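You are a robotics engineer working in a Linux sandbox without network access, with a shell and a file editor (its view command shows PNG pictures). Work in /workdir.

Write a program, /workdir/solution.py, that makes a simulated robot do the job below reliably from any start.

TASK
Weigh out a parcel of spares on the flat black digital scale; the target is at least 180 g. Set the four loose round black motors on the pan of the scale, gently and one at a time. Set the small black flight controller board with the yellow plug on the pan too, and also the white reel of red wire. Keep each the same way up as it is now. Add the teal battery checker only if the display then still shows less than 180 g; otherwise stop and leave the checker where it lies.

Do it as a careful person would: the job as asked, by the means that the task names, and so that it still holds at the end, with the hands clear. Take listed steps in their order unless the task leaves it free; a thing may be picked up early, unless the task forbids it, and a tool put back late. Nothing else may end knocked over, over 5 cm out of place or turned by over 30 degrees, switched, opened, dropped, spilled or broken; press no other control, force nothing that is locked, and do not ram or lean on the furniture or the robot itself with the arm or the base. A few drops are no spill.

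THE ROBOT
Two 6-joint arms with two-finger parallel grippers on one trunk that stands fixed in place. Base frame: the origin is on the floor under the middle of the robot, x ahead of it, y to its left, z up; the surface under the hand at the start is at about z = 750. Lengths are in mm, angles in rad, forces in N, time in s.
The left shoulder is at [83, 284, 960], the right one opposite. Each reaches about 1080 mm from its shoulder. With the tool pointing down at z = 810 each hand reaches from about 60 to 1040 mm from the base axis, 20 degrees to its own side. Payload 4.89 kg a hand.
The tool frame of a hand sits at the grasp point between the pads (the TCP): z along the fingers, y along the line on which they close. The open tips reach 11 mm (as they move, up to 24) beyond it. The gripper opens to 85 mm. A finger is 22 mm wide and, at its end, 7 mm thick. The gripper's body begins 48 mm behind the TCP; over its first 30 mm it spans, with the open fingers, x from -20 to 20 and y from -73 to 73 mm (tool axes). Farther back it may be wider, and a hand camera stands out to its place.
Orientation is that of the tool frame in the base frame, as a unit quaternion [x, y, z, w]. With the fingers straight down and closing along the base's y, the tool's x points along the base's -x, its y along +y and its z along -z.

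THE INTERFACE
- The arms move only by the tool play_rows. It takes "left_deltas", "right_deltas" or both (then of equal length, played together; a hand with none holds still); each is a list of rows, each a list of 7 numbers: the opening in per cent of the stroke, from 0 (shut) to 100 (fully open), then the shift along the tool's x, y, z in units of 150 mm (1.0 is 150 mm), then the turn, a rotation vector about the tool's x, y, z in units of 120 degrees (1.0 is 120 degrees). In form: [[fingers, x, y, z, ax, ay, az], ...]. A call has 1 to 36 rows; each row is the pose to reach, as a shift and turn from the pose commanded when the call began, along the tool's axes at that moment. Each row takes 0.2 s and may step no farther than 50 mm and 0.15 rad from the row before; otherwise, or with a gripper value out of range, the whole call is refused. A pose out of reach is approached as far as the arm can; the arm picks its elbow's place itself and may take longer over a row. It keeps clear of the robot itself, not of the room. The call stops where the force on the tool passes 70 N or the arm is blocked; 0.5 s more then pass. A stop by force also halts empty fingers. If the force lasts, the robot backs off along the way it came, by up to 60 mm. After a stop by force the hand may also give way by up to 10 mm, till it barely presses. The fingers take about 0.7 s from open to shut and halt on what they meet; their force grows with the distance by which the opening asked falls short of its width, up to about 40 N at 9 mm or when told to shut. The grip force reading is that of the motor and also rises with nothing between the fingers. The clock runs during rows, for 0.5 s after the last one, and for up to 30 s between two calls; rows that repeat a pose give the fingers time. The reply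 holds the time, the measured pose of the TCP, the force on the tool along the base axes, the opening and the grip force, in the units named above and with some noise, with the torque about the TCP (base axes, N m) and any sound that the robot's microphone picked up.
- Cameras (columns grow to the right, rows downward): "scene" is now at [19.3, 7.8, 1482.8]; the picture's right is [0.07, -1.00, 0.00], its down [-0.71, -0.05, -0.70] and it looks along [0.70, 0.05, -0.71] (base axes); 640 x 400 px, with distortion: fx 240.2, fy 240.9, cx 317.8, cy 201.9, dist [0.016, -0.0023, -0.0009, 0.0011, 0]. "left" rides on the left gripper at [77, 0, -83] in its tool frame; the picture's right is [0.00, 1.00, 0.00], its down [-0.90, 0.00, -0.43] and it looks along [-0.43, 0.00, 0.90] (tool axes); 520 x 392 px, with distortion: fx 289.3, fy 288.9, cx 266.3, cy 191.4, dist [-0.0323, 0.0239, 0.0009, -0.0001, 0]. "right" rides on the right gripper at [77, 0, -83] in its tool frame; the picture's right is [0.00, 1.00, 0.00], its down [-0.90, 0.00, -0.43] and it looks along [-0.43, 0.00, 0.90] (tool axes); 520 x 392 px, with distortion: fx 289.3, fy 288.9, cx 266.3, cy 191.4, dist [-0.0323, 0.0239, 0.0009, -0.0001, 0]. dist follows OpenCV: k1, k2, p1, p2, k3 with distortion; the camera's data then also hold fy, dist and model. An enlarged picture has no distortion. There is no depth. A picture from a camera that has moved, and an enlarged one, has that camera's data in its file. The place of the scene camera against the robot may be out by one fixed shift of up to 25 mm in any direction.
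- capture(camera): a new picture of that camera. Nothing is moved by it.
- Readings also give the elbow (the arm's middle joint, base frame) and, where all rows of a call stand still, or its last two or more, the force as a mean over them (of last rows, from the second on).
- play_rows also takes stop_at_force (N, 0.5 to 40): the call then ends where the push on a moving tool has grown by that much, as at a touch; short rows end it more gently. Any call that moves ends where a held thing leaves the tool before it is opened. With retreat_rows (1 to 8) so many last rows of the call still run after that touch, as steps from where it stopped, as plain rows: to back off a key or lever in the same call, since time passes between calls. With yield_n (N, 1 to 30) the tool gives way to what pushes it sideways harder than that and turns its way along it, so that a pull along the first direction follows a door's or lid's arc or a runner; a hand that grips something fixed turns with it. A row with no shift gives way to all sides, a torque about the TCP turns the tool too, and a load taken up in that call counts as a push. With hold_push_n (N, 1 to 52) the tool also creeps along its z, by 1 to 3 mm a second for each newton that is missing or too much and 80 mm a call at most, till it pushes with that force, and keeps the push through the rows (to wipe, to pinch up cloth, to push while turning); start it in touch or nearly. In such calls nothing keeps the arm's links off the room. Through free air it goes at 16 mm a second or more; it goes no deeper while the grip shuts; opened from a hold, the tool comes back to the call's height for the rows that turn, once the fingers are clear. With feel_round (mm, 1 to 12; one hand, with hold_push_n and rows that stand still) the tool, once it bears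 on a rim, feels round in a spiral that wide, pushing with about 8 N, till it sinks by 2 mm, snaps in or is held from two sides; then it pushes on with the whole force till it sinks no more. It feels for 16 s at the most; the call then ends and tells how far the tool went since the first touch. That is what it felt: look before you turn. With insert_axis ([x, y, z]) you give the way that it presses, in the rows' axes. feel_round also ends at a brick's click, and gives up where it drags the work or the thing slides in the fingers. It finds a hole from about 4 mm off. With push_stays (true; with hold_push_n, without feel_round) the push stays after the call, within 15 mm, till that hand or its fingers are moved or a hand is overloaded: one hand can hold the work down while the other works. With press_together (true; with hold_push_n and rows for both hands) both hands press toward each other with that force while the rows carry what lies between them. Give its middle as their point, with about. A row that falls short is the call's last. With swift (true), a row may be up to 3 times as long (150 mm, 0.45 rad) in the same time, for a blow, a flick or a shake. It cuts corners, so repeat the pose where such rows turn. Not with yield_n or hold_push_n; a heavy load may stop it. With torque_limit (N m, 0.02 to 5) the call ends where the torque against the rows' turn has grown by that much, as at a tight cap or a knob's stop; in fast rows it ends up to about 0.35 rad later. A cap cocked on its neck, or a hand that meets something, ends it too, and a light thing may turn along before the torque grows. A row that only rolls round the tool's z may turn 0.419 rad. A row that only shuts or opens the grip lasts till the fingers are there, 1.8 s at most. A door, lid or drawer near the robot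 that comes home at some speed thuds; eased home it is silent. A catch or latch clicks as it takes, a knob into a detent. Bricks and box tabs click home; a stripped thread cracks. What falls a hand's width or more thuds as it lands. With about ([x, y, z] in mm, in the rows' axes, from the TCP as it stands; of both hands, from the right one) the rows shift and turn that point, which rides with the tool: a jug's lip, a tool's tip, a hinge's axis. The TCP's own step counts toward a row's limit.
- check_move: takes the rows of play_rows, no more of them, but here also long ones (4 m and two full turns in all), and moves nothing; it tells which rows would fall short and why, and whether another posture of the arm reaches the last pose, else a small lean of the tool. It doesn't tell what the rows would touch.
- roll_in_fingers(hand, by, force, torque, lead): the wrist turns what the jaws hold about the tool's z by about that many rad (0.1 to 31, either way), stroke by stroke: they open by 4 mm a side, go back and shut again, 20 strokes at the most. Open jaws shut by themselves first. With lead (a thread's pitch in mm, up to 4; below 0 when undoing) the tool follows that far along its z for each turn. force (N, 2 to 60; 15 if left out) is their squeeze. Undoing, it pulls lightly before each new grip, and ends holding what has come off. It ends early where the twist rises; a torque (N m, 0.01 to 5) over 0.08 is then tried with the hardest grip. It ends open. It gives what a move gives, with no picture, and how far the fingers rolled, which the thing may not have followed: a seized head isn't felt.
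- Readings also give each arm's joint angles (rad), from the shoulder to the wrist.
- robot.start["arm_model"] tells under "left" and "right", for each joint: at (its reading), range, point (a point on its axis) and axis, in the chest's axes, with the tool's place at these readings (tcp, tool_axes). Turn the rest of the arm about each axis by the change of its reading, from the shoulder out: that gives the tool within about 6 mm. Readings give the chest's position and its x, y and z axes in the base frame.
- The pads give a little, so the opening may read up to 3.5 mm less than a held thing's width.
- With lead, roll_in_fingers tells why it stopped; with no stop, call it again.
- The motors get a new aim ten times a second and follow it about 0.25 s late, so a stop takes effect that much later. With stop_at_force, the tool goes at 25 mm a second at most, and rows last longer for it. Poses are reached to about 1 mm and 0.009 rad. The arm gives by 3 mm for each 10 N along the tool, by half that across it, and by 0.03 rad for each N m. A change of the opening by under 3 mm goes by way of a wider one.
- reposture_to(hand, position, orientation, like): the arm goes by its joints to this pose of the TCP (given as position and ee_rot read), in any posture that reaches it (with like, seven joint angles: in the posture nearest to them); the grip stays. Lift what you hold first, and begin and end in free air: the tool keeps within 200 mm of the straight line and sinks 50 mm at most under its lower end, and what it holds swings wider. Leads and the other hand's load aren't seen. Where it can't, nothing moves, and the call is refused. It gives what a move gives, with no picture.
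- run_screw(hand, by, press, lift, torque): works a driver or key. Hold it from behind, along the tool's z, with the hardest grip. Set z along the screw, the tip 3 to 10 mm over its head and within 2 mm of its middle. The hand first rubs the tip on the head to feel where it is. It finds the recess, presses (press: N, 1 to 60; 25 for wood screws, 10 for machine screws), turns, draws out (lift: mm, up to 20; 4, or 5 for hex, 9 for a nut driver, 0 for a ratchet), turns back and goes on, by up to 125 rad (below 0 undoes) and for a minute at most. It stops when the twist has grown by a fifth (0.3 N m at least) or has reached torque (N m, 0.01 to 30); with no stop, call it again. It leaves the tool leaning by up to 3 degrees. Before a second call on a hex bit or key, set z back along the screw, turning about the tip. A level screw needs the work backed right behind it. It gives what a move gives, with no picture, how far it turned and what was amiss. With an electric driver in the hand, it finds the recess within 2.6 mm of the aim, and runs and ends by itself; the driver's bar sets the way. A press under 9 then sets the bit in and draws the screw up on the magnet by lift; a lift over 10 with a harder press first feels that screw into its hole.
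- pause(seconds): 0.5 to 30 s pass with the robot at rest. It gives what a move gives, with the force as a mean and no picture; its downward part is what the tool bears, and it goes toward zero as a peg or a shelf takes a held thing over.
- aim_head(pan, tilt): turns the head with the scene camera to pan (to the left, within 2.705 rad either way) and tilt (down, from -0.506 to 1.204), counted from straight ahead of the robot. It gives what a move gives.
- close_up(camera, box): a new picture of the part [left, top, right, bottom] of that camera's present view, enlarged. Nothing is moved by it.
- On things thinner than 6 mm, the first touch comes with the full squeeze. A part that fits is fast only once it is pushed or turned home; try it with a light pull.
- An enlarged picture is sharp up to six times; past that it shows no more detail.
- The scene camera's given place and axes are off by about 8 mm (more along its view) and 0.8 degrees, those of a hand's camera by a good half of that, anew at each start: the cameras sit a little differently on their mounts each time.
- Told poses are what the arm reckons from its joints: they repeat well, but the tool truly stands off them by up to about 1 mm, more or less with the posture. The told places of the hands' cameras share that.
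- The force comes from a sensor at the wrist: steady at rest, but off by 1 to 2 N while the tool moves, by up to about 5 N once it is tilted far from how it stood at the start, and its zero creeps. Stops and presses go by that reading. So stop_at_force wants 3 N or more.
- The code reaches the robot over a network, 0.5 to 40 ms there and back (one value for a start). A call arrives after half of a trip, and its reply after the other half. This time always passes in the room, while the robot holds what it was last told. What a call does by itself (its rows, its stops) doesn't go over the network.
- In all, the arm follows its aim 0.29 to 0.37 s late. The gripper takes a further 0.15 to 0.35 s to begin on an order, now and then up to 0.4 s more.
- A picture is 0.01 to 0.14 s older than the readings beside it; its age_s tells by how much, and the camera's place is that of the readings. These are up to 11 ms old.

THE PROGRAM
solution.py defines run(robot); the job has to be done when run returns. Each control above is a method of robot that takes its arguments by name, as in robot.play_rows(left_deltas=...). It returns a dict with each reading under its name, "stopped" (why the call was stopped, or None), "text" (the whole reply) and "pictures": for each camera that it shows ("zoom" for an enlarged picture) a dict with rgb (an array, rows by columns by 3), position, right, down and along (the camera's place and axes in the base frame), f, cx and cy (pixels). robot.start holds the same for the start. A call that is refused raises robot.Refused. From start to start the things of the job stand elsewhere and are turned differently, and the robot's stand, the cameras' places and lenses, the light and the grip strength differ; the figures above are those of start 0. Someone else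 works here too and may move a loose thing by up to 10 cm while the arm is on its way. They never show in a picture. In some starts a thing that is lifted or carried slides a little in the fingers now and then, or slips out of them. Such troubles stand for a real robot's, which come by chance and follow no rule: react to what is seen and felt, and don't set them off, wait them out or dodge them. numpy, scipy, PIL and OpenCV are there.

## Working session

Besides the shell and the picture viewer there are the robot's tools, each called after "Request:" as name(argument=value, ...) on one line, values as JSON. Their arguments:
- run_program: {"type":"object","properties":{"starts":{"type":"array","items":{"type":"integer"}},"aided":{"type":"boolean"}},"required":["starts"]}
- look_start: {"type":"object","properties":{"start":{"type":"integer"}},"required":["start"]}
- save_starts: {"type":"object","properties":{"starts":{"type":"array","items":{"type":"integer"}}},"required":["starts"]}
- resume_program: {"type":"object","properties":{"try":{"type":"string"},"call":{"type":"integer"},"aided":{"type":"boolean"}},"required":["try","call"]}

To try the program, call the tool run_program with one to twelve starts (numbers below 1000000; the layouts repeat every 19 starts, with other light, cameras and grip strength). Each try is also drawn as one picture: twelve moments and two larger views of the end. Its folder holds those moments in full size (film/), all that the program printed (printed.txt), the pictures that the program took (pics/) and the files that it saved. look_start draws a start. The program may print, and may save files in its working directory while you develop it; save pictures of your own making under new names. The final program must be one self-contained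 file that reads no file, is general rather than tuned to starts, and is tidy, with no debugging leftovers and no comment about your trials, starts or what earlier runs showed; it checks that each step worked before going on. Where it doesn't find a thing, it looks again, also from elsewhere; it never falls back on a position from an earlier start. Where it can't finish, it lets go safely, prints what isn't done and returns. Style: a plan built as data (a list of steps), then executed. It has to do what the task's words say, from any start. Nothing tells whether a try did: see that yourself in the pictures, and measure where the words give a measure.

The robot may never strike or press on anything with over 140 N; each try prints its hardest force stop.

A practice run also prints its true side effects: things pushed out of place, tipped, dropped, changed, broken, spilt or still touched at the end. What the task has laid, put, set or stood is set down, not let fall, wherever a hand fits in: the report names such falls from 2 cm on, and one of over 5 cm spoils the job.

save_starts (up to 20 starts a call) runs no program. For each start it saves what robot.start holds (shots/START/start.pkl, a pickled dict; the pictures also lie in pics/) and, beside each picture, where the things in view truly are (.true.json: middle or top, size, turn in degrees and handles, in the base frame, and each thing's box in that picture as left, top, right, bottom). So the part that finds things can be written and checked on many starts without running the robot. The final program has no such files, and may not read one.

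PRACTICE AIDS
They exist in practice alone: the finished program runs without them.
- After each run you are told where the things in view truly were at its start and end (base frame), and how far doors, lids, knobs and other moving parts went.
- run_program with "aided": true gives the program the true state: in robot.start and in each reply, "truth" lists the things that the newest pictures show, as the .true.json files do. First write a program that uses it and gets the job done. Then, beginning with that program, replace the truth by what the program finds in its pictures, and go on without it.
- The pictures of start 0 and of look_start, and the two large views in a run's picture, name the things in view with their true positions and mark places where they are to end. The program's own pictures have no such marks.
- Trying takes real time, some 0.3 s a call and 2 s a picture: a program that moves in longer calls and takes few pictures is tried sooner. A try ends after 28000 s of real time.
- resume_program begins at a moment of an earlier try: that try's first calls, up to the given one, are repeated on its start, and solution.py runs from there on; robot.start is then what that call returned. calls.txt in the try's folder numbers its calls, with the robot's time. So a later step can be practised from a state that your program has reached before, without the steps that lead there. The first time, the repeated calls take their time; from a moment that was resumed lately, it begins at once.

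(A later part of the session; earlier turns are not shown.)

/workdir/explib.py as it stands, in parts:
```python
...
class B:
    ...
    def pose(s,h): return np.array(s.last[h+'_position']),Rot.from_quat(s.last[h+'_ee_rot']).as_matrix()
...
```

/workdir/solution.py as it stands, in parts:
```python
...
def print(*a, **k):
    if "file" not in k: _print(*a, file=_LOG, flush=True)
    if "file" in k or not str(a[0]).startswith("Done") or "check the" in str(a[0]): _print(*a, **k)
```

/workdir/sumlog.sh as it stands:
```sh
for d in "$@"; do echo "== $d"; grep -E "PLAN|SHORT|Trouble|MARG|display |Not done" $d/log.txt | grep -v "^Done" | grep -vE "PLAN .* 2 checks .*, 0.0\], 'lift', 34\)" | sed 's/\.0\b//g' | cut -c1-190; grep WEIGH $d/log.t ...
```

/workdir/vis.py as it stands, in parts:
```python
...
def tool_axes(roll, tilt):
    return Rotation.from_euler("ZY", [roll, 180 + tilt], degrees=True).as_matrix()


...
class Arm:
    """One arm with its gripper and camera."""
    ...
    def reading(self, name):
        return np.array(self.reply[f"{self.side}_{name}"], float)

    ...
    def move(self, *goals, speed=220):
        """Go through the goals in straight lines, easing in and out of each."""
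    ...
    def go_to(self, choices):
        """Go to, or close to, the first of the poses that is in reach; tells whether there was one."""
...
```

Request:
run_program(starts=[23,25,29,30,31,33,35,36,37])

```text
start 23: the program ran to its end; ended at 546 s after 327 calls; force stops 0; side effects: none; picture: runs/010_start23/film.png
truly, at the start (base frame, mm): wire reel middle [397.0, -369.0, 764.0], turned -125.0 degrees; digital scale pan top [540.0, 165.0, 768.0], turned 0.0 degrees; flight controller board middle [936.0, 115.0, 754.0], turned -30.0 degrees; spare motor middle [442.0, -162.0, 752.0], turned -167.0 degrees; spare motor middle [252.0, -60.0, 752.0], turned 96.0 degrees; spare motor middle [415.0, 25.0, 752.0], turned 107.0 degrees; spare motor middle [401.0, 94.0, 752.0], turned -177.0 degrees; power supply switch middle [759.0, -339.0, 866.0], turned to -18.0 degrees (shut -18.0, open 18.0); pitch stick middle [589.0, -184.0, 804.0], turned to 0.0 degrees (shut -25.0, open 25.0); voltage dial middle [726.0, -339.0, 786.0], turned to -100.0 degrees (shut -100.0, open 100.0); red battery wire middle [628.0, -275.0, 758.0]; black battery wire middle [628.0, -313.0, 758.0]; black battery wire middle [629.0, -265.0, 758.0]; red battery wire middle [629.0, -324.0, 758.0]; red pack's plug middle [673.0, -273.0, 754.0], turned -94.0 degrees; blue pack's plug middle [673.0, -316.0, 754.0], turned -87.0 degrees
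truly, at the end (base frame, mm): wire reel middle [498.0, 125.0, 782.0], turned -96.0 degrees; digital scale pan top [540.0, 165.0, 768.0], turned 0.0 degrees; flight controller board middle [574.0, 173.0, 772.0], turned -39.0 degrees; spare motor middle [522.0, 218.0, 770.0], turned -168.0 degrees; spare motor middle [483.0, 217.0, 770.0], turned 66.0 degrees; spare motor middle [557.0, 217.0, 770.0], turned 111.0 degrees; spare motor middle [597.0, 218.0, 770.0], turned -177.0 degrees; flux brush middle [525.0, -476.0, 758.0], turned 88.0 degrees; battery pack middle [558.0, -322.0, 766.0], turned 3.0 degrees; speed controller board middle [600.0, -510.0, 753.0], turned -82.0 degrees; spare motor's bell middle [483.0, 217.0, 780.0], turned to 0.0 degrees (shut 0.0, open 360.0); blue prop nut middle [651.0, 398.0, 789.0], turned -90.0 degrees; yellow propeller middle [647.0, 410.0, 784.0], turned -90.0 degrees; battery pack middle [560.0, -265.0, 764.0], turned -4.0 degrees; test lead socket middle [613.0, -355.0, 754.0], turned -90.0 degrees; spare motor's bell middle [522.0, 218.0, 780.0], turned to -0.4 degrees (shut 0.0, open 360.0)
truly, parts that move: power supply switch turns from -18 (shut) to 18 (open) degrees: -18 at the start, -18 to -18 on the way, -18 at the end; pitch stick turns from -25 (shut) to 25 (open) degrees: 0 at the start, 0 to 0 on the way, 0 at the end; voltage dial turns from -100 (shut) to 100 (open) degrees: -100 at the start, -100 to -100 on the way, -100 at the end; rear right motor turns from 0 (shut) to 360 (open) degrees: -0 at the start, -0 to -0 on the way, -0 at the end; digital scale tare button slides from 0 (shut) to 2 (open) mm: -0 at the start, -0 to -0 on the way, -0 at the end; spare motor's bell turns from 0 (shut) to 360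 (open) degrees: 0 at the start, -0.3 to 0 on the way, -0.3 at the end; spare motor's bell turns from 0 (shut) to 360 (open) degrees: 0 at the start, 0 to 0 on the way, 0 at the end; throttle stick turns from -25 (shut) to 25 (open) degrees: -25 at the start, -25 to -25 on the way, -25 at the end
Trouble (set motor 2 of 4 on the pan): the motor is no longer under the hand.
Trouble (set motor 3 of 4 on the pan): the motor has slipped out.
Trouble (set motor 3 of 4 on the pan): the right arm was stopped: stopped in row 10 (right hand): the held thing left the tool; the commanded pose is now the measured one.
Done: check the parcel; 227 g.

start 25: the program ran to its end; ended at 552 s after 336 calls; force stops 0; side effects: none; picture: runs/010_start25/film.png
truly, at the start (base frame, mm): wire reel middle [410.0, -386.0, 764.0], turned -131.0 degrees; digital scale pan top [490.0, 115.0, 768.0], turned 0.0 degrees; flight controller board middle [850.0, 15.0, 754.0], turned -82.0 degrees; spare motor middle [450.0, -65.0, 752.0], turned -176.0 degrees; spare motor middle [236.0, -104.0, 752.0], turned 133.0 degrees; spare motor middle [260.0, -36.0, 752.0], turned 106.0 degrees; spare motor middle [217.0, 172.0, 752.0], turned -158.0 degrees; digital scale middle [490.0, 97.0, 759.0], turned 0.0 degrees; pitch stick middle [539.0, -234.0, 804.0], turned to 0.0 degrees (shut -25.0, open 25.0); neon aerial holder middle [644.0, 117.0, 782.0], turned 25.0 degrees; digital scale tare button middle [545.0, 11.0, 769.0], slid to -0.0 (shut 0.0, open 2.0); power supply switch middle [709.0, -389.0, 866.0], turned to -18.0 degrees (shut -18.0, open 18.0); green prop nut middle [665.0, 231.0, 789.0], turned -90.0 degrees; pitch stick gimbal middle [539.0,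 -234.0, 786.0], turned to -0.0 degrees (shut -22.0, open 22.0); radio power switch middle [509.0, -193.0, 799.0], turned to -18.0 degrees (shut -18.0, open 18.0); pink propeller middle [649.0, 230.0, 784.0], turned -90.0 degrees
truly, at the end (base frame, mm): wire reel middle [533.0, 79.0, 782.0], turned -163.0 degrees; digital scale pan top [490.0, 115.0, 768.0], turned 0.0 degrees; flight controller board middle [459.0, 124.0, 772.0], turned 142.0 degrees; spare motor middle [548.0, 169.0, 770.0], turned -176.0 degrees; spare motor middle [437.0, 168.0, 770.0], turned 134.0 degrees; spare motor middle [507.0, 169.0, 770.0], turned 117.0 degrees; spare motor middle [473.0, 170.0, 770.0], turned -128.0 degrees; battery pack middle [508.0, -372.0, 766.0], turned 3.0 degrees; flux brush middle [475.0, -526.0, 758.0], turned 88.0 degrees; battery pack middle [510.0, -315.0, 764.0], turned -4.0 degrees; test lead socket middle [563.0, -405.0, 754.0], turned -90.0 degrees; blue prop nut middle [601.0, 348.0, 789.0], turned -90.0 degrees; speed controller board middle [550.0, -560.0, 753.0], turned -82.0 degrees; yellow propeller middle [597.0, 360.0, 784.0], turned -90.0 degrees; red battery wire middle [579.0, -374.0, 758.0]; power board middle [585.0, -490.0, 753.0], turned -102.0 degrees
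truly, parts that move: pitch stick turns from -25 (shut) to 25 (open) degrees: 0 at the start, 0 to 0 on the way, 0 at the end; digital scale tare button slides from 0 (shut) to 2 (open) mm: -0 at the start, -0 to -0 on the way, -0 at the end; power supply switch turns from -18 (shut) to 18 (open) degrees: -18 at the start, -18 to -18 on the way, -18 at the end; pitch stick gimbal turns from -22 (shut) to 22 (open) degrees: -0 at the start, -0 to -0 on the way, -0 at the end; radio power switch turns from -18 (shut) to 18 (open) degrees: -18 at the start, -18 to -18 on the way, -18 at the end; throttle stick turns from -25 (shut) to 25 (open) degrees: -25 at the start, -25 to -25 on the way, -25 at the end; arm switch turns from -18 (shut) to 18 (open) degrees: -18 at the start, -18 to -18 on the way, -18 at the end; charger start key slides from 0 (shut) to 2 (open) mm: -0 at the start, -0 to -0 on the way, -0 at the end
Trouble (set motor 2 of 4 on the pan): the left arm was stopped: stopped in row 5 (left hand): the held thing left the tool; the commanded pose is now the measured one.
Trouble (set the flight controller board on the pan): the left arm fell short of a pose.
Trouble (set the reel of red wire on the pan): the right arm was stopped: stopped in row 5 (right hand): the held thing left the tool; the commanded pose is now the measured one.
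Done: check the parcel; 227 g.

start 29: the program ran to its end; ended at 513 s after 306 calls; force stops 0; side effects: none; picture: runs/010_start29/film.png
truly, at the start (base frame, mm): wire reel middle [362.0, -355.0, 764.0], turned -136.0 degrees; digital scale pan top [540.0, 165.0, 768.0], turned 0.0 degrees; flight controller board middle [952.0, 100.0, 754.0], turned -84.0 degrees; spare motor middle [444.0, -3.0, 752.0], turned -168.0 degrees; spare motor middle [302.0, 76.0, 752.0], turned 52.0 degrees; green prop nut middle [715.0, 281.0, 789.0], turned -90.0 degrees; pink propeller middle [699.0, 280.0, 784.0], turned -90.0 degrees; front right motor middle [715.0, 281.0, 772.0], turned to -0.0 degrees (shut 0.0, open 360.0); blue prop nut middle [651.0, 398.0, 789.0], turned -90.0 degrees; yellow propeller middle [647.0, 410.0, 784.0], turned -90.0 degrees; front battery strap middle [746.0, 382.0, 796.0], turned to 0.0 degrees (shut -20.0, open 20.0); rear right motor middle [651.0, 398.0, 772.0], turned to -0.0 degrees (shut 0.0, open 360.0); neon aerial holder middle [694.0, 167.0, 782.0], turned 25.0 degrees; rear battery strap middle [749.0, 420.0, 786.0], turned to 0.0 degrees (shut -20.0, open 20.0); racing drone middle [751.0, 401.0, 782.0], turned 28.0 degrees; slim video transmitter middle [744.0, 163.0, 755.0], turned 25.0 degrees
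truly, at the end (base frame, mm): wire reel middle [578.0, 128.0, 782.0], turned -167.0 degrees; digital scale pan top [540.0, 165.0, 768.0], turned 0.0 degrees; flight controller board middle [508.0, 173.0, 772.0], turned 141.0 degrees; spare motor middle [557.0, 219.0, 770.0], turned -168.0 degrees; spare motor middle [484.0, 219.0, 770.0], turned 116.0 degrees; spare motor middle [522.0, 218.0, 770.0], turned 52.0 degrees; spare motor middle [599.0, 218.0, 770.0], turned 149.0 degrees; flux brush middle [525.0, -476.0, 758.0], turned 88.0 degrees; battery pack middle [558.0, -322.0, 766.0], turned 3.0 degrees; speed controller board middle [600.0, -510.0, 753.0], turned -82.0 degrees; blue prop nut middle [651.0, 398.0, 789.0], turned -90.0 degrees; spare motor's bell middle [484.0, 219.0, 780.0], turned to 0.0 degrees (shut 0.0, open 360.0); yellow propeller middle [647.0, 410.0, 784.0], turned -90.0 degrees; battery pack middle [560.0, -265.0, 764.0], turned -4.0 degrees; test lead socket middle [613.0, -355.0, 754.0], turned -90.0 degrees; spare motor's bell middle [522.0, 218.0, 780.0], turned to -0.2 degrees (shut 0.0, open 360.0)
truly, parts that move: front right motor turns from 0 (shut) to 360 (open) degrees: -0 at the start, -0 to -0 on the way, -0 at the end; front battery strap turns from -20 (shut) to 20 (open) degrees: 0 at the start, 0 to 0 on the way, 0 at the end; rear right motor turns from 0 (shut) to 360 (open) degrees: -0 at the start, -0 to -0 on the way, -0 at the end; rear battery strap turns from -20 (shut) to 20 (open) degrees: 0 at the start, 0 to 0 on the way, 0 at the end; pitch stick turns from -25 (shut) to 25 (open) degrees: 0 at the start, 0 to 0 on the way, 0 at the end; power supply switch turns from -18 (shut) to 18 (open) degrees: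 -18 at the start, -18 to -18 on the way, -18 at the end; pitch stick gimbal turns from -22 (shut) to 22 (open) degrees: -0 at the start, -0 to -0 on the way, -0 at the end; radio power switch turns from -18 (shut) to 18 (open) degrees: -18 at the start, -18 to -18 on the way, -18 at the end
Trouble (set the flight controller board on the pan): the left arm was stopped: stopped in row 9 (left hand): the held thing left the tool; the commanded pose is now the measured one.
Done: check the parcel; 227 g.

start 30: the program ran to its end; ended at 503 s after 285 calls; force stops 0; side effects: none; picture: runs/010_start30/film.png
truly, at the start (base frame, mm): wire reel middle [408.0, -306.0, 764.0], turned -14.0 degrees; digital scale pan top [540.0, 165.0, 768.0], turned 0.0 degrees; flight controller board middle [916.0, 105.0, 754.0], turned -102.0 degrees; spare motor middle [268.0, -49.0, 752.0], turned -40.0 degrees; power supply switch middle [759.0, -339.0, 866.0], turned to -18.0 degrees (shut -18.0, open 18.0); voltage dial middle [726.0, -339.0, 786.0], turned to -100.0 degrees (shut -100.0, open 100.0); black battery wire middle [628.0, -313.0, 758.0]; red battery wire middle [629.0, -324.0, 758.0]; pitch stick middle [589.0, -184.0, 804.0], turned to 0.0 degrees (shut -25.0, open 25.0); red battery wire middle [628.0, -275.0, 758.0]; battery pack middle [558.0, -322.0, 766.0], turned 3.0 degrees; black battery wire middle [629.0, -265.0, 758.0]; green prop nut middle [715.0, 281.0, 789.0], turned -90.0 degrees; blue pack's plug middle [673.0, -316.0, 754.0], turned -87.0 degrees; test lead socket middle [613.0, -355.0, 754.0], turned -90.0 degrees; battery pack middle [560.0, -265.0, 764.0], turned -4.0 degrees
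truly, at the end (base frame, mm): wire reel middle [504.0, 127.0, 782.0], turned -15.0 degrees; digital scale pan top [540.0, 165.0, 768.0], turned 0.0 degrees; flight controller board middle [573.0, 171.0, 772.0], turned -41.0 degrees; spare motor middle [521.0, 218.0, 770.0], turned 124.0 degrees; spare motor middle [484.0, 218.0, 770.0], turned -70.0 degrees; spare motor middle [558.0, 217.0, 770.0], turned -139.0 degrees; spare motor middle [598.0, 218.0, 770.0], turned -91.0 degrees; flux brush middle [525.0, -476.0, 758.0], turned 88.0 degrees; battery pack middle [558.0, -322.0, 766.0], turned 3.0 degrees; speed controller board middle [600.0, -510.0, 753.0], turned -82.0 degrees; spare motor's bell middle [484.0, 218.0, 780.0], turned to 0.3 degrees (shut 0.0, open 360.0); blue prop nut middle [651.0, 398.0, 789.0], turned -90.0 degrees; yellow propeller middle [647.0, 410.0, 784.0], turned -90.0 degrees; battery pack middle [560.0, -265.0, 764.0], turned -4.0 degrees; test lead socket middle [613.0, -355.0, 754.0], turned -90.0 degrees; power board middle [635.0, -440.0, 753.0], turned -102.0 degrees
truly, parts that move: power supply switch turns from -18 (shut) to 18 (open) degrees: -18 at the start, -18 to -18 on the way, -18 at the end; voltage dial turns from -100 (shut) to 100 (open) degrees: -100 at the start, -100 to -100 on the way, -100 at the end; pitch stick turns from -25 (shut) to 25 (open) degrees: 0 at the start, 0 to 0 on the way, 0 at the end; rear right motor turns from 0 (shut) to 360 (open) degrees: -0 at the start, -0 to -0 on the way, -0 at the end; digital scale tare button slides from 0 (shut) to 2 (open) mm: -0 at the start, -0 to -0 on the way, -0 at the end; spare motor's bell turns from 0 (shut) to 360 (open) degrees: 0 at the start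, 0 to 0 on the way, -0 at the end; spare motor's bell turns from 0 (shut) to 360 (open) degrees: 0 at the start, 0 to 0 on the way, -0 at the end; front right motor turns from 0 (shut) to 360 (open) degrees: -0 at the start, -0 to -0 on the way, -0 at the end
Trouble (set the reel of red wire on the pan): the right arm fell short of a pose.
Done: check the parcel; 227 g.

start 31: the program ran to its end; ended at 477 s after 270 calls; force stops 0; side effects: none; picture: runs/010_start31/film.png
truly, at the start (base frame, mm): wire reel middle [338.0, -186.0, 764.0], turned 140.0 degrees; digital scale pan top [490.0, 215.0, 768.0], turned 0.0 degrees; flight controller board middle [893.0, 165.0, 754.0], turned -85.0 degrees; spare motor middle [436.0, -44.0, 752.0], turned 107.0 degrees; pitch stick middle [539.0, -134.0, 804.0], turned to 0.0 degrees (shut -25.0, open 25.0); radio power switch middle [509.0, -93.0, 799.0], turned to -18.0 degrees (shut -18.0, open 18.0); pitch stick gimbal middle [539.0, -134.0, 786.0], turned to -0.0 degrees (shut -22.0, open 22.0); throttle stick middle [521.0, -48.0, 802.0], turned to -25.0 degrees (shut -25.0, open 25.0); arm switch middle [565.0, -35.0, 799.0], turned to -18.0 degrees (shut -18.0, open 18.0); blue prop nut middle [601.0, 448.0, 789.0], turned -90.0 degrees; yellow propeller middle [597.0, 460.0, 784.0], turned -90.0 degrees; throttle stick gimbal middle [529.0, -47.0, 786.0], turned to -0.0 degrees (shut -22.0, open 22.0); radio controller middle [546.0, -89.0, 769.0], turned -84.0 degrees; green prop nut middle [665.0, 331.0, 789.0], turned -90.0 degrees; pink propeller middle [649.0, 330.0, 784.0], turned -90.0 degrees; rear right motor middle [601.0, 448.0, 772.0], turned to -0.0 degrees (shut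 0.0, open 360.0)
truly, at the end (base frame, mm): wire reel middle [452.0, 179.0, 782.0], turned 170.0 degrees; digital scale pan top [490.0, 215.0, 768.0], turned 0.0 degrees; flight controller board middle [524.0, 223.0, 772.0], turned -42.0 degrees; spare motor middle [436.0, 268.0, 770.0], turned 77.0 degrees; spare motor middle [548.0, 269.0, 770.0], turned -51.0 degrees; spare motor middle [509.0, 270.0, 770.0], turned -65.0 degrees; spare motor middle [473.0, 268.0, 770.0], turned 66.0 degrees; flux brush middle [475.0, -426.0, 758.0], turned 88.0 degrees; spare motor's bell middle [436.0, 268.0, 780.0], turned to -0.1 degrees (shut 0.0, open 360.0); blue prop nut middle [601.0, 448.0, 789.0], turned -90.0 degrees; speed controller board middle [550.0, -460.0, 753.0], turned -82.0 degrees; yellow propeller middle [597.0, 460.0, 784.0], turned -90.0 degrees; spare motor's bell middle [473.0, 268.0, 780.0], turned to 0.4 degrees (shut 0.0, open 360.0); rear right motor middle [601.0, 448.0, 772.0], turned to -0.0 degrees (shut 0.0, open 360.0); spare motor's bell middle [509.0, 270.0, 780.0], turned to -0.2 degrees (shut 0.0, open 360.0); soldering iron cord middle [560.0, -536.0, 757.0]
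truly, parts that move: pitch stick turns from -25 (shut) to 25 (open) degrees: 0 at the start, 0 to 0 on the way, 0 at the end; radio power switch turns from -18 (shut) to 18 (open) degrees: -18 at the start, -18 to -18 on the way, -18 at the end; pitch stick gimbal turns from -22 (shut) to 22 (open) degrees: -0 at the start, -0 to -0 on the way, -0 at the end; throttle stick turns from -25 (shut) to 25 (open) degrees: -25 at the start, -25 to -25 on the way, -25 at the end; arm switch turns from -18 (shut) to 18 (open) degrees: -18 at the start, -18 to -18 on the way, -18 at the end; throttle stick gimbal turns from -22 (shut) to 22 (open) degrees: -0 at the start, -0 to -0 on the way, -0 at the end; rear right motor turns from 0 (shut) to 360 (open) degrees: -0 at the start, -0 to -0 on the way, -0 at the end; charger start key slides from 0 (shut) to 2 (open) mm: -0 at the start, -0 to -0 on the way, -0 at the end
Trouble (set motor 3 of 4 on the pan): the left arm fell short of a pose.
Done: check the parcel; 227 g.

start 33: the program ran to its end; ended at 425 s after 248 calls; force stops 0; side effects: none; picture: runs/010_start33/film.png
truly, at the start (base frame, mm): wire reel middle [446.0, -211.0, 764.0], turned 43.0 degrees; digital scale pan top [590.0, 165.0, 768.0], turned 0.0 degrees; flight controller board middle [988.0, 117.0, 754.0], turned 171.0 degrees; spare motor middle [456.0, -19.0, 752.0], turned 160.0 degrees; spare motor middle [311.0, -39.0, 752.0], turned 174.0 degrees; spare motor middle [321.0, 62.0, 752.0], turned 73.0 degrees; spare motor middle [381.0, 96.0, 752.0], turned -161.0 degrees; radio power switch middle [609.0, -143.0, 799.0], turned to -18.0 degrees (shut -18.0, open 18.0); pitch stick middle [639.0, -184.0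, 804.0], turned to 0.0 degrees (shut -25.0, open 25.0); throttle stick middle [621.0, -98.0, 802.0], turned to -25.0 degrees (shut -25.0, open 25.0); pitch stick gimbal middle [639.0, -184.0, 786.0], turned to -0.0 degrees (shut -22.0, open 22.0); throttle stick gimbal middle [629.0, -97.0, 786.0], turned to -0.0 degrees (shut -22.0, open 22.0); arm switch middle [665.0, -85.0, 799.0], turned to -18.0 degrees (shut -18.0, open 18.0); radio controller middle [646.0, -139.0, 769.0], turned -84.0 degrees; battery pack middle [610.0, -265.0, 764.0], turned -4.0 degrees; blue prop nut middle [701.0, 398.0, 789.0], turned -90.0 degrees
truly, at the end (base frame, mm): wire reel middle [632.0, 126.0, 782.0], turned 43.0 degrees; digital scale pan top [590.0, 165.0, 768.0], turned 0.0 degrees; flight controller board middle [555.0, 172.0, 772.0], turned 144.0 degrees; spare motor middle [646.0, 217.0, 770.0], turned -170.0 degrees; spare motor middle [534.0, 219.0, 770.0], turned 137.0 degrees; spare motor middle [572.0, 217.0, 770.0], turned 102.0 degrees; spare motor middle [608.0, 217.0, 770.0], turned -161.0 degrees; flux brush middle [575.0, -476.0, 758.0], turned 88.0 degrees; battery pack middle [608.0, -322.0, 766.0], turned 3.0 degrees; spare motor's bell middle [534.0, 219.0, 780.0], turned to -0.8 degrees (shut 0.0, open 360.0); speed controller board middle [650.0, -510.0, 753.0], turned -82.0 degrees; battery checker middle [350.0, -190.0, 761.0], turned -90.0 degrees; spare motor's bell middle [572.0, 217.0, 780.0], turned to 0.1 degrees (shut 0.0, open 360.0); battery pack middle [610.0, -265.0, 764.0], turned -4.0 degrees; blue prop nut middle [701.0, 398.0, 789.0], turned -90.0 degrees; yellow propeller middle [697.0, 410.0, 784.0], turned -90.0 degrees
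truly, parts that move: radio power switch turns from -18 (shut) to 18 (open) degrees: -18 at the start, -18 to -18 on the way, -18 at the end; pitch stick turns from -25 (shut) to 25 (open) degrees: 0 at the start, 0 to 0 on the way, 0 at the end; throttle stick turns from -25 (shut) to 25 (open) degrees: -25 at the start, -25 to -25 on the way, -25 at the end; pitch stick gimbal turns from -22 (shut) to 22 (open) degrees: -0 at the start, -0 to -0 on the way, -0 at the end; throttle stick gimbal turns from -22 (shut) to 22 (open) degrees: -0 at the start, -0 to -0 on the way, -0 at the end; arm switch turns from -18 (shut) to 18 (open) degrees: -18 at the start, -18 to -18 on the way, -18 at the end; spare motor's bell turns from 0 (shut) to 360 (open) degrees: 0 at the start, 0 to 0.2 on the way, 0.2 at the end; digital scale tare button slides from 0 (shut) to 2 (open) mm: -0 at the start, -0 to -0 on the way, -0 at the end
Done: check the parcel; 227 g.

start 35: the program ran to its end; ended at 511 s after 287 calls; force stops 0; side effects: none; picture: runs/010_start35/film.png
truly, at the start (base frame, mm): wire reel middle [399.0, -338.0, 764.0], turned -109.0 degrees; digital scale pan top [540.0, 115.0, 768.0], turned 0.0 degrees; flight controller board middle [905.0, 43.0, 754.0], turned -85.0 degrees; spare motor middle [398.0, -95.0, 752.0], turned 11.0 degrees; spare motor middle [262.0, -108.0, 752.0], turned 86.0 degrees; spare motor middle [242.0, -29.0, 752.0], turned -53.0 degrees; spare motor middle [268.0, 123.0, 752.0], turned 172.0 degrees; pitch stick middle [589.0, -234.0, 804.0], turned to 0.0 degrees (shut -25.0, open 25.0); battery pack middle [558.0, -372.0, 766.0], turned 3.0 degrees; battery pack middle [560.0, -315.0,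 764.0], turned -4.0 degrees; power supply switch middle [759.0, -389.0, 866.0], turned to -18.0 degrees (shut -18.0, open 18.0); pitch stick gimbal middle [589.0, -234.0, 786.0], turned to -0.0 degrees (shut -22.0, open 22.0); red battery wire middle [628.0, -325.0, 758.0]; black battery wire middle [628.0, -363.0, 758.0]; black battery wire middle [629.0, -315.0, 758.0]; red battery wire middle [629.0, -374.0, 758.0]
truly, at the end (base frame, mm): wire reel middle [580.0, 78.0, 782.0], turned -139.0 degrees; digital scale pan top [540.0, 115.0, 768.0], turned 0.0 degrees; flight controller board middle [504.0, 120.0, 772.0], turned 142.0 degrees; spare motor middle [599.0, 169.0, 770.0], turned 11.0 degrees; spare motor middle [483.0, 167.0, 770.0], turned 86.0 degrees; spare motor middle [522.0, 168.0, 770.0], turned -3.0 degrees; spare motor middle [558.0, 169.0, 770.0], turned 173.0 degrees; flux brush middle [525.0, -526.0, 758.0], turned 88.0 degrees; battery pack middle [558.0, -372.0, 766.0], turned 3.0 degrees; battery pack middle [560.0, -315.0, 764.0], turned -4.0 degrees; test lead socket middle [613.0, -405.0, 754.0], turned -90.0 degrees; battery checker middle [300.0, -240.0, 761.0], turned -90.0 degrees; speed controller board middle [600.0, -560.0, 753.0], turned -82.0 degrees; red battery wire middle [629.0, -374.0, 758.0]; blue prop nut middle [651.0, 348.0, 789.0], turned -90.0 degrees; black battery wire middle [628.0, -363.0, 758.0]
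truly, parts that move: pitch stick turns from -25 (shut) to 25 (open) degrees: 0 at the start, 0 to 0 on the way, 0 at the end; power supply switch turns from -18 (shut) to 18 (open) degrees: -18 at the start, -18 to -18 on the way, -18 at the end; pitch stick gimbal turns from -22 (shut) to 22 (open) degrees: -0 at the start, -0 to -0 on the way, -0 at the end; digital scale tare button slides from 0 (shut) to 2 (open) mm: -0 at the start, -0 to -0 on the way, -0 at the end; front right motor turns from 0 (shut) to 360 (open) degrees: -0 at the start, -0 to -0 on the way, -0 at the end; throttle stick turns from -25 (shut) to 25 (open) degrees: -25 at the start, -25 to -25 on the way, -25 at the end; arm switch turns from -18 (shut) to 18 (open) degrees: -18 at the start, -18 to -18 on the way, -18 at the end; throttle stick gimbal turns from -22 (shut) to 22 (open) degrees: -0 at the start, -0 to -0 on the way, -0 at the end
Trouble (set motor 2 of 4 on the pan): the left arm was stopped: stopped in row 9 (left hand): the held thing left the tool; the commanded pose is now the measured one.
Done: check the parcel; 227 g.

start 36: the program ran to its end; ended at 514 s after 296 calls; force stops 0; side effects: none; picture: runs/010_start36/film.png
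truly, at the start (base frame, mm): wire reel middle [456.0, -240.0, 764.0], turned 71.0 degrees; digital scale pan top [540.0, 115.0, 768.0], turned 0.0 degrees; flight controller board middle [906.0, 47.0, 754.0], turned 78.0 degrees; spare motor middle [438.0, -63.0, 752.0], turned -167.0 degrees; spare motor middle [286.0, 62.0, 752.0], turned 16.0 degrees; pitch stick middle [589.0, -234.0, 804.0], turned to 0.0 degrees (shut -25.0, open 25.0); radio power switch middle [559.0, -193.0, 799.0], turned to -18.0 degrees (shut -18.0, open 18.0); pitch stick gimbal middle [589.0, -234.0, 786.0], turned to -0.0 degrees (shut -22.0, open 22.0); throttle stick middle [571.0, -148.0, 802.0], turned to -25.0 degrees (shut -25.0, open 25.0); battery pack middle [560.0, -315.0, 764.0], turned -4.0 degrees; radio controller middle [596.0, -189.0, 769.0], turned -84.0 degrees; throttle stick gimbal middle [579.0, -147.0, 786.0], turned to -0.0 degrees (shut -22.0, open 22.0); arm switch middle [615.0, -135.0, 799.0], turned to -18.0 degrees (shut -18.0, open 18.0); battery pack middle [558.0, -372.0, 766.0], turned 3.0 degrees; black battery wire middle [629.0, -315.0, 758.0]; red battery wire middle [628.0, -325.0, 758.0]
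truly, at the end (base frame, mm): wire reel middle [577.0, 79.0, 782.0], turned 43.0 degrees; digital scale pan top [540.0, 115.0, 768.0], turned 0.0 degrees; flight controller board middle [504.0, 121.0, 772.0], turned 142.0 degrees; spare motor middle [557.0, 168.0, 770.0], turned -167.0 degrees; spare motor middle [483.0, 168.0, 770.0], turned -70.0 degrees; spare motor middle [522.0, 168.0, 770.0], turned 2.0 degrees; spare motor middle [598.0, 168.0, 770.0], turned -172.0 degrees; flux brush middle [525.0, -526.0, 758.0], turned 88.0 degrees; battery pack middle [558.0, -372.0, 766.0], turned 3.0 degrees; battery pack middle [560.0, -315.0, 764.0], turned -4.0 degrees; test lead socket middle [613.0, -405.0, 754.0], turned -90.0 degrees; battery checker middle [300.0, -240.0, 761.0], turned -90.0 degrees; speed controller board middle [600.0, -560.0, 753.0], turned -82.0 degrees; blue prop nut middle [651.0, 348.0, 789.0], turned -90.0 degrees; red battery wire middle [629.0, -374.0, 758.0]; yellow propeller middle [647.0, 360.0, 784.0], turned -90.0 degrees
truly, parts that move: pitch stick turns from -25 (shut) to 25 (open) degrees: 0 at the start, 0 to 0 on the way, 0 at the end; radio power switch turns from -18 (shut) to 18 (open) degrees: -18 at the start, -18 to -18 on the way, -18 at the end; pitch stick gimbal turns from -22 (shut) to 22 (open) degrees: -0 at the start, -0 to -0 on the way, -0 at the end; throttle stick turns from -25 (shut) to 25 (open) degrees: -25 at the start, -25 to -25 on the way, -25 at the end; throttle stick gimbal turns from -22 (shut) to 22 (open) degrees: -0 at the start, -0 to -0 on the way, -0 at the end; arm switch turns from -18 (shut) to 18 (open) degrees: -18 at the start, -18 to -18 on the way, -18 at the end; digital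 scale tare button slides from 0 (shut) to 2 (open) mm: -0 at the start, -0 to -0 on the way, -0 at the end; spare motor's bell turns from 0 (shut) to 360 (open) degrees: 0 at the start, 0 to 0.1 on the way, 0.1 at the end
Trouble (set motor 2 of 4 on the pan): the left arm was stopped: stopped in row 7 (left hand): the held thing left the tool; the commanded pose is now the measured one.
Trouble (set motor 3 of 4 on the pan): the left arm was stopped: stopped in row 9 (left hand): the held thing left the tool; the commanded pose is now the measured one.
Done: check the parcel; 227 g.

start 37: the program ran to its end; ended at 514 s after 322 calls; force stops 0; side effects: none; picture: runs/010_start37/film.png
truly, at the start (base frame, mm): wire reel middle [349.0, -342.0, 764.0], turned -134.0 degrees; digital scale pan top [540.0, 165.0, 768.0], turned 0.0 degrees; flight controller board middle [954.0, 118.0, 754.0], turned -151.0 degrees; pitch stick middle [589.0, -184.0, 804.0], turned to 0.0 degrees (shut -25.0, open 25.0); pitch stick gimbal middle [589.0, -184.0, 786.0], turned to -0.0 degrees (shut -22.0, open 22.0); green prop nut middle [715.0, 281.0, 789.0], turned -90.0 degrees; pink propeller middle [699.0, 280.0, 784.0], turned -90.0 degrees; power supply switch middle [759.0, -339.0, 866.0], turned to -18.0 degrees (shut -18.0, open 18.0); radio power switch middle [559.0, -143.0, 799.0], turned to -18.0 degrees (shut -18.0, open 18.0); front right motor middle [715.0, 281.0, 772.0], turned to -0.0 degrees (shut 0.0, open 360.0); black battery wire middle [629.0, -265.0, 758.0]; red battery wire middle [628.0, -275.0, 758.0]; battery pack middle [560.0, -265.0, 764.0], turned -4.0 degrees; throttle stick middle [571.0, -98.0, 802.0],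 turned to -25.0 degrees (shut -25.0, open 25.0); charger start key middle [769.0, -206.0, 808.0], slid to -0.0 (shut 0.0, open 2.0); front battery strap middle [746.0, 382.0, 796.0], turned to 0.0 degrees (shut -20.0, open 20.0)
truly, at the end (base frame, mm): wire reel middle [581.0, 127.0, 782.0], turned 165.0 degrees; digital scale pan top [540.0, 165.0, 768.0], turned 0.0 degrees; flight controller board middle [508.0, 173.0, 772.0], turned 139.0 degrees; spare motor middle [489.0, 219.0, 770.0], turned 135.0 degrees; spare motor middle [524.0, 218.0, 770.0], turned 12.0 degrees; spare motor middle [600.0, 217.0, 770.0], turned -93.0 degrees; spare motor middle [560.0, 217.0, 770.0], turned 29.0 degrees; flux brush middle [525.0, -476.0, 758.0], turned 88.0 degrees; battery pack middle [558.0, -322.0, 766.0], turned 3.0 degrees; speed controller board middle [600.0, -510.0, 753.0], turned -82.0 degrees; blue prop nut middle [651.0, 398.0, 789.0], turned -90.0 degrees; spare motor's bell middle [489.0, 219.0, 780.0], turned to 1.0 degrees (shut 0.0, open 360.0); yellow propeller middle [647.0, 410.0, 784.0], turned -90.0 degrees; battery pack middle [560.0, -265.0, 764.0], turned -4.0 degrees; test lead socket middle [613.0, -355.0, 754.0], turned -90.0 degrees; spare motor's bell middle [524.0, 218.0, 780.0], turned to -0.2 degrees (shut 0.0, open 360.0)
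truly, parts that move: pitch stick turns from -25 (shut) to 25 (open) degrees: 0 at the start, 0 to 0 on the way, 0 at the end; pitch stick gimbal turns from -22 (shut) to 22 (open) degrees: -0 at the start, -0 to -0 on the way, -0 at the end; power supply switch turns from -18 (shut) to 18 (open) degrees: -18 at the start, -18 to -18 on the way, -18 at the end; radio power switch turns from -18 (shut) to 18 (open) degrees: -18 at the start, -18 to -18 on the way, -18 at the end; front right motor turns from 0 (shut) to 360 (open) degrees: -0 at the start, -0 to -0 on the way, -0 at the end; throttle stick turns from -25 (shut) to 25 (open) degrees: -25 at the start, -25 to -25 on the way, -25 at the end; charger start key slides from 0 (shut) to 2 (open) mm: -0 at the start, -0 to -0 on the way, -0 at the end; front battery strap turns from -20 (shut) to 20 (open) degrees: 0 at the start, 0 to 0 on the way, 0 at the end
Trouble (set motor 2 of 4 on the pan): the fingers shut to 0 mm, which is not the motor.
Trouble (set the flight controller board on the pan): the left arm was stopped: stopped in row 7 (left hand): the held thing left the tool; the commanded pose is now the measured one.
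Done: check the parcel; 227 g.
```

```bash
cd /workdir && sh sumlog.sh runs/010_* | grep -vE "held thing|WEIGH"; for s in 25 30 31; do grep -B5 -A2 SHORT runs/010_start$s/log.txt | cut -c1-200; done
```

```text
== runs/010_start23
Trouble (set motor 2 of 4 on the pan): the motor is no longer under the hand.
Trouble (set motor 3 of 4 on the pan): the motor has slipped out.
  SHORT r [400, -450, 1020, 0, 0] [401.1, -449.1, 1022.7]
  SHORT l [933.5, 174.7, 944, -75, -14] [932.6, 173.5, 941.3]
PLAN left fligh(949.5,115,y197,s0.72) 1.2s 8 checks ([952, 114, 776, -28, -15], [770, 16, 820, -38, -15], [588, 168, 794, -38, -15], 'lift', 44)
== runs/010_start25
PLAN left motor(450.3,-64.9,y23,s0.55) 1.8s 2 checks ([445, -63, 781, -20, -15], [469, 29, 815, -20, -15], [543, 170, 799, -20, -15], 'lift', 34)
  SHORT l [201.3, 231.9, 944, -75, -14] [201.3, 230.4, 942.7]
PLAN left motor(217.3,172.2,y1,s0.61) 1.9s 20 checks ([220, 168, 781, -60, 15], [348, 117, 815, -60, 15], [476, 166, 799, -30, 15], 'lift', 34)
PLAN left fligh(859,6,y145,s0.73) 1.5s 3 checks ([862, 6, 774, 10, 0], [649, -35, 818, 31, 0], [537, 124, 792, 52, 0], 'lift', 44)
  SHORT l [861.8, 6.5, 819.1, 9.6, 0] [862.3, 9.3, 817.3]
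Trouble (set the flight controller board on the pan): the left arm fell short of a pose.
PLAN right wire (401.6,-383.4,y0,s0.86) 1.8s 18 checks ([404, -383, 773, 0, 15], [442, -27, 807, -15, 15], [531, 79, 791, -30, 15], 'lift', 34)
 MARGINAL on pan wire (531.6,81.3,y0,s0.81)
== runs/010_start29
PLAN left motor(400.4,240.7,y29,s0.61) 1.7s 8 checks ([400, 241, 778, 0, 0], [449, 54, 822, 0, 0], [597, 218, 796, 0, 0], 'lift', 44)
PLAN left fligh(961.7,89.7,y143,s0.74) 2.0s 9 checks ([961, 92, 776, 98, 35], [621, 55, 820, 142, 35], [580, 167, 794, 142, 35], 'lift', 44)
PLAN left fligh(896.7,78.5,y155,s0.77) 1.2s 10 checks ([900, 80, 776, 20, -15], [746, 25, 810, -128, -15], [491, 170, 794, -128, -15], 'lift', 34)
== runs/010_start30
PLAN left fligh(920.3,92.5,y124,s0.70) 1.4s 15 checks ([923, 92, 776, -11, -15], [855, 7, 820, 20, -15], [587, 172, 794, 52, -15], 'lift', 44)
  SHORT r [454.4, -89, 804.8, 0, 0] [452.1, -87.1, 805.4]
Trouble (set the reel of red wire on the pan): the right arm fell short of a pose.
PLAN right wire (409.8,-304,y0,s0.90) 1.7s 2 checks ([410, -308, 774, -80, 25], [481, 83, 808, -80, 25], [502, 124, 792, -80, 25], 'lift', 34)
== runs/010_start31
  SHORT l [406.5, 183.8, 812.5, 0, 0] [407.8, 187, 810.1]
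Trouble (set motor 3 of 4 on the pan): the left arm fell short of a pose.
== runs/010_start33
PLAN left fligh(978.5,111,y37,s0.66) 2.1s 8 checks ([976, 111, 776, -8, -15], [559, 67, 834, -39, -15], [543, 173, 794, -39, -15], 'lift', 58)
== runs/010_start35
  SHORT l [833.1, 38.8, 924.6, 0, -20] [831.2, 36.9, 922.5]
PLAN left fligh(912.8,33.3,y141,s0.64) 1.3s 8 checks ([916, 34, 776, 6, -15], [728, -24, 810, -128, -15], [491, 119, 794, -128, -15], 'lift', 34)
== runs/010_start36
  SHORT l [844.4, 51.5, 924.6, 0, -20] [842.5, 50.1, 921.3]
PLAN left fligh(902.3,58.7,y303,s0.74) 1.6s 2 checks ([900, 59, 776, -12, -15], [745, 163, 834, 52, -15], [490, 117, 794, 52, -15], 'lift', 58)
== runs/010_start37
Trouble (set motor 2 of 4 on the pan): the fingers shut to 0 mm, which is not the motor.
PLAN left fligh(949.3,108.3,y74,s0.67) 1.7s 18 checks ([947, 107, 776, 29, -15], [669, 16, 866, -38, -15], [490, 174, 794, -38, -15], 'lift', 90)
PLAN left fligh(951,108,y77,s0.68) 1.4s 6 checks ([953, 105, 776, -58, -15], [673, 13, 866, -129, -15], [493, 170, 794, -129, -15], 'lift', 90)
  play l t209 [485.2, 97.3, 929.4, 0.0, 0.0] [484.2, 98.0, 929.5] w 85.1 F [0.5, 1.2, -0.4]  
WEIGH 62 scale(490.7,97.3,y0,s0.78) [('motor', [17.0, 72.0], 0.57), ('motor', [58.0, 71.0], 0.53)]
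Done: set motor 2 of 4 on the pan; 62 g.
  play l t217 [217.3, 182.3, 938.9, 0.0, 0.0] [216.2, 183.1, 938.0] w 85.1 F [0.3, 1.0, -0.2]  
 search motor(217.3,172.2,y1,s0.61)
  SHORT l [201.3, 231.9, 944.0, -75.0, -14.0] [201.3, 230.4, 942.7]
  play l t228 [201.3, 112.6, 944.0, 75.0, -14.0] [201.1, 112.4, 944.1] w 85.1 F [0.4, 0.7, 0.3]  
PLAN left motor(217.3,172.2,y1,s0.61) 1.9s 20 checks ([220.0, 168.0, 781.0, -60.0, 15.0], [348.0, 117.0, 815.0, -60.0, 15.0], [476.0, 166.0, 799.0, -30.0, 15.0], 'lift', 34)
--
  play l t368 [658.5, 112.2, 944.0, -75.0, -14.0] [658.5, 114.1, 942.9] w 85.1 F [0.2, 1.0, -0.4]  
  play l t373 [658.5, -7.2, 944.0, 75.0, -14.0] [659.3, -5.1, 942.4] w 85.1 F [-0.4, 0.8, -0.5]  
  play l t379 [843.0, 65.7, 944.0, -75.0, -14.0] [843.2, 67.8, 942.4] w 85.1 F [0.1, 1.0, 0.2]  
  play l t384 [821.4, -43.0, 944.0, 52.5, -14.0] [822.3, -41.2, 942.0] w 85.1 F [0.1, 1.0, -0.4]  
PLAN left fligh(859.0,6.0,y145,s0.73) 1.5s 3 checks ([862.0, 6.0, 774.0, 10.0, 0.0], [649.0, -35.0, 818.0, 31.0, 0.0], [537.0, 124.0, 792.0, 52.0, 0.0], 'lift', 44)
  SHORT l [861.8, 6.5, 819.1, 9.6, 0.0] [862.3, 9.3, 817.3]
Trouble (set the flight controller board on the pan): the left arm fell short of a pose.
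  play l t391 [862.3, 9.3, 920.0, 9.9, -0.0] [862.1, 9.2, 920.8] w 49.3 F [-0.1, 0.5, -0.2]  
 low wire (407.8,-305.0,y0,s0.90) wire (408.6,-304.6,y0,s0.84)
  play r t413 [408.6, -304.6, 815.8, 0.0, 0.0] [407.5, -303.6, 816.9] w 76.4 F [-0.2, 0.3, 0.2]  
  play r t416 [408.6, -304.6, 770.8, 0.0, 0.0] [407.6, -303.0, 771.7] w 76.4 F [-0.3, 0.4, 0.6]  
  play r t418 [408.6, -304.6, 770.8, 0.0, 0.0] [407.6, -303.0, 771.8] w 59.7 F [0.4, -0.2, 0.6]  
  play r t420 [408.6, -304.6, 804.8, 0.0, 0.0] [407.3, -302.8, 805.5] w 59.7 F [-0.1, -0.4, -1.2]  
  SHORT r [454.4, -89.0, 804.8, 0.0, 0.0] [452.1, -87.1, 805.4]
  play r t424 [452.1, -87.1, 805.4, 0.2, 0.1] [452.2, -87.2, 805.5] w 59.7 F [-0.1, 0.3, -0.8]  
  play r t427 [408.6, -304.6, 804.8, 0.0, 0.0] [409.3, -304.7, 805.0] w 59.7 F [0.4, 1.1, -1.4]  
 low motor(242.1,198.3,y18,s0.57) motor(241.0,198.4,y18,s0.55)
  play l t171 [241.0, 198.4, 823.5, 0.0, 0.0] [242.3, 198.7, 822.8] w 43.6 F [0.0, 0.0, 0.5]  
  play l t174 [241.0, 198.4, 778.5, 0.0, 0.0] [242.1, 198.7, 778.0] w 43.6 F [0.2, 0.3, 0.6]  
  play l t176 [241.0, 198.4, 778.5, 0.0, 0.0] [242.0, 198.7, 778.0] w 27.9 F [0.2, 0.0, 0.9]  
  play l t178 [241.0, 198.4, 812.5, 0.0, 0.0] [242.1, 199.1, 811.8] w 27.9 F [-0.1, 0.1, -0.1]  
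  SHORT l [406.5, 183.8, 812.5, 0.0, 0.0] [407.8, 187.0, 810.1]
  play l t181 [407.8, 187.0, 810.1, 1.1, 0.3] [407.7, 187.0, 810.2] w 27.9 F [-0.7, -0.1, 0.3]  
  play l t184 [241.0, 198.4, 812.5, 0.0, 0.0] [240.9, 199.3, 812.8] w 27.9 F [0.1, -0.3, -0.5]  
```

```bash
cd /workdir && cp solution.py /tmp/sol_keep.py && cat vis.py > solution.py && cat >> solution.py <<'E'

def run(robot):
    arm = Arm(robot, "left")
    def rep(tag):
        turn = Rotation.from_quat(arm.reading("ee_rot")) * Rotation.from_matrix(tool_axes(*arm.pose[3:])).inv()
        print(tag, np.round(arm.pose).tolist(), np.round(arm.reading("position") - arm.pose[:3], 1), np.round(turn.as_rotvec() * 1000, 1))
    print(robot.start["left_ee_rot"], robot.start["left_position"])
    for p in [(400,450,1020,0,0),(850,50,930,0,-20),(300,100,930,-60,0),(500,200,930,75,-14),(900,100,930,150,25),(500,-50,930,0,0),(250,170,930,0,0),(600,200,930,-128,-15),(400,450,1020,0,0)]:
        arm.go_to([np.array(p, float)]); rep("go")
    arm.move(np.array([400,450,1010,0,0.])); rep("short")
    print(arm.reply["text"])
E
```

```text
(no output)
```

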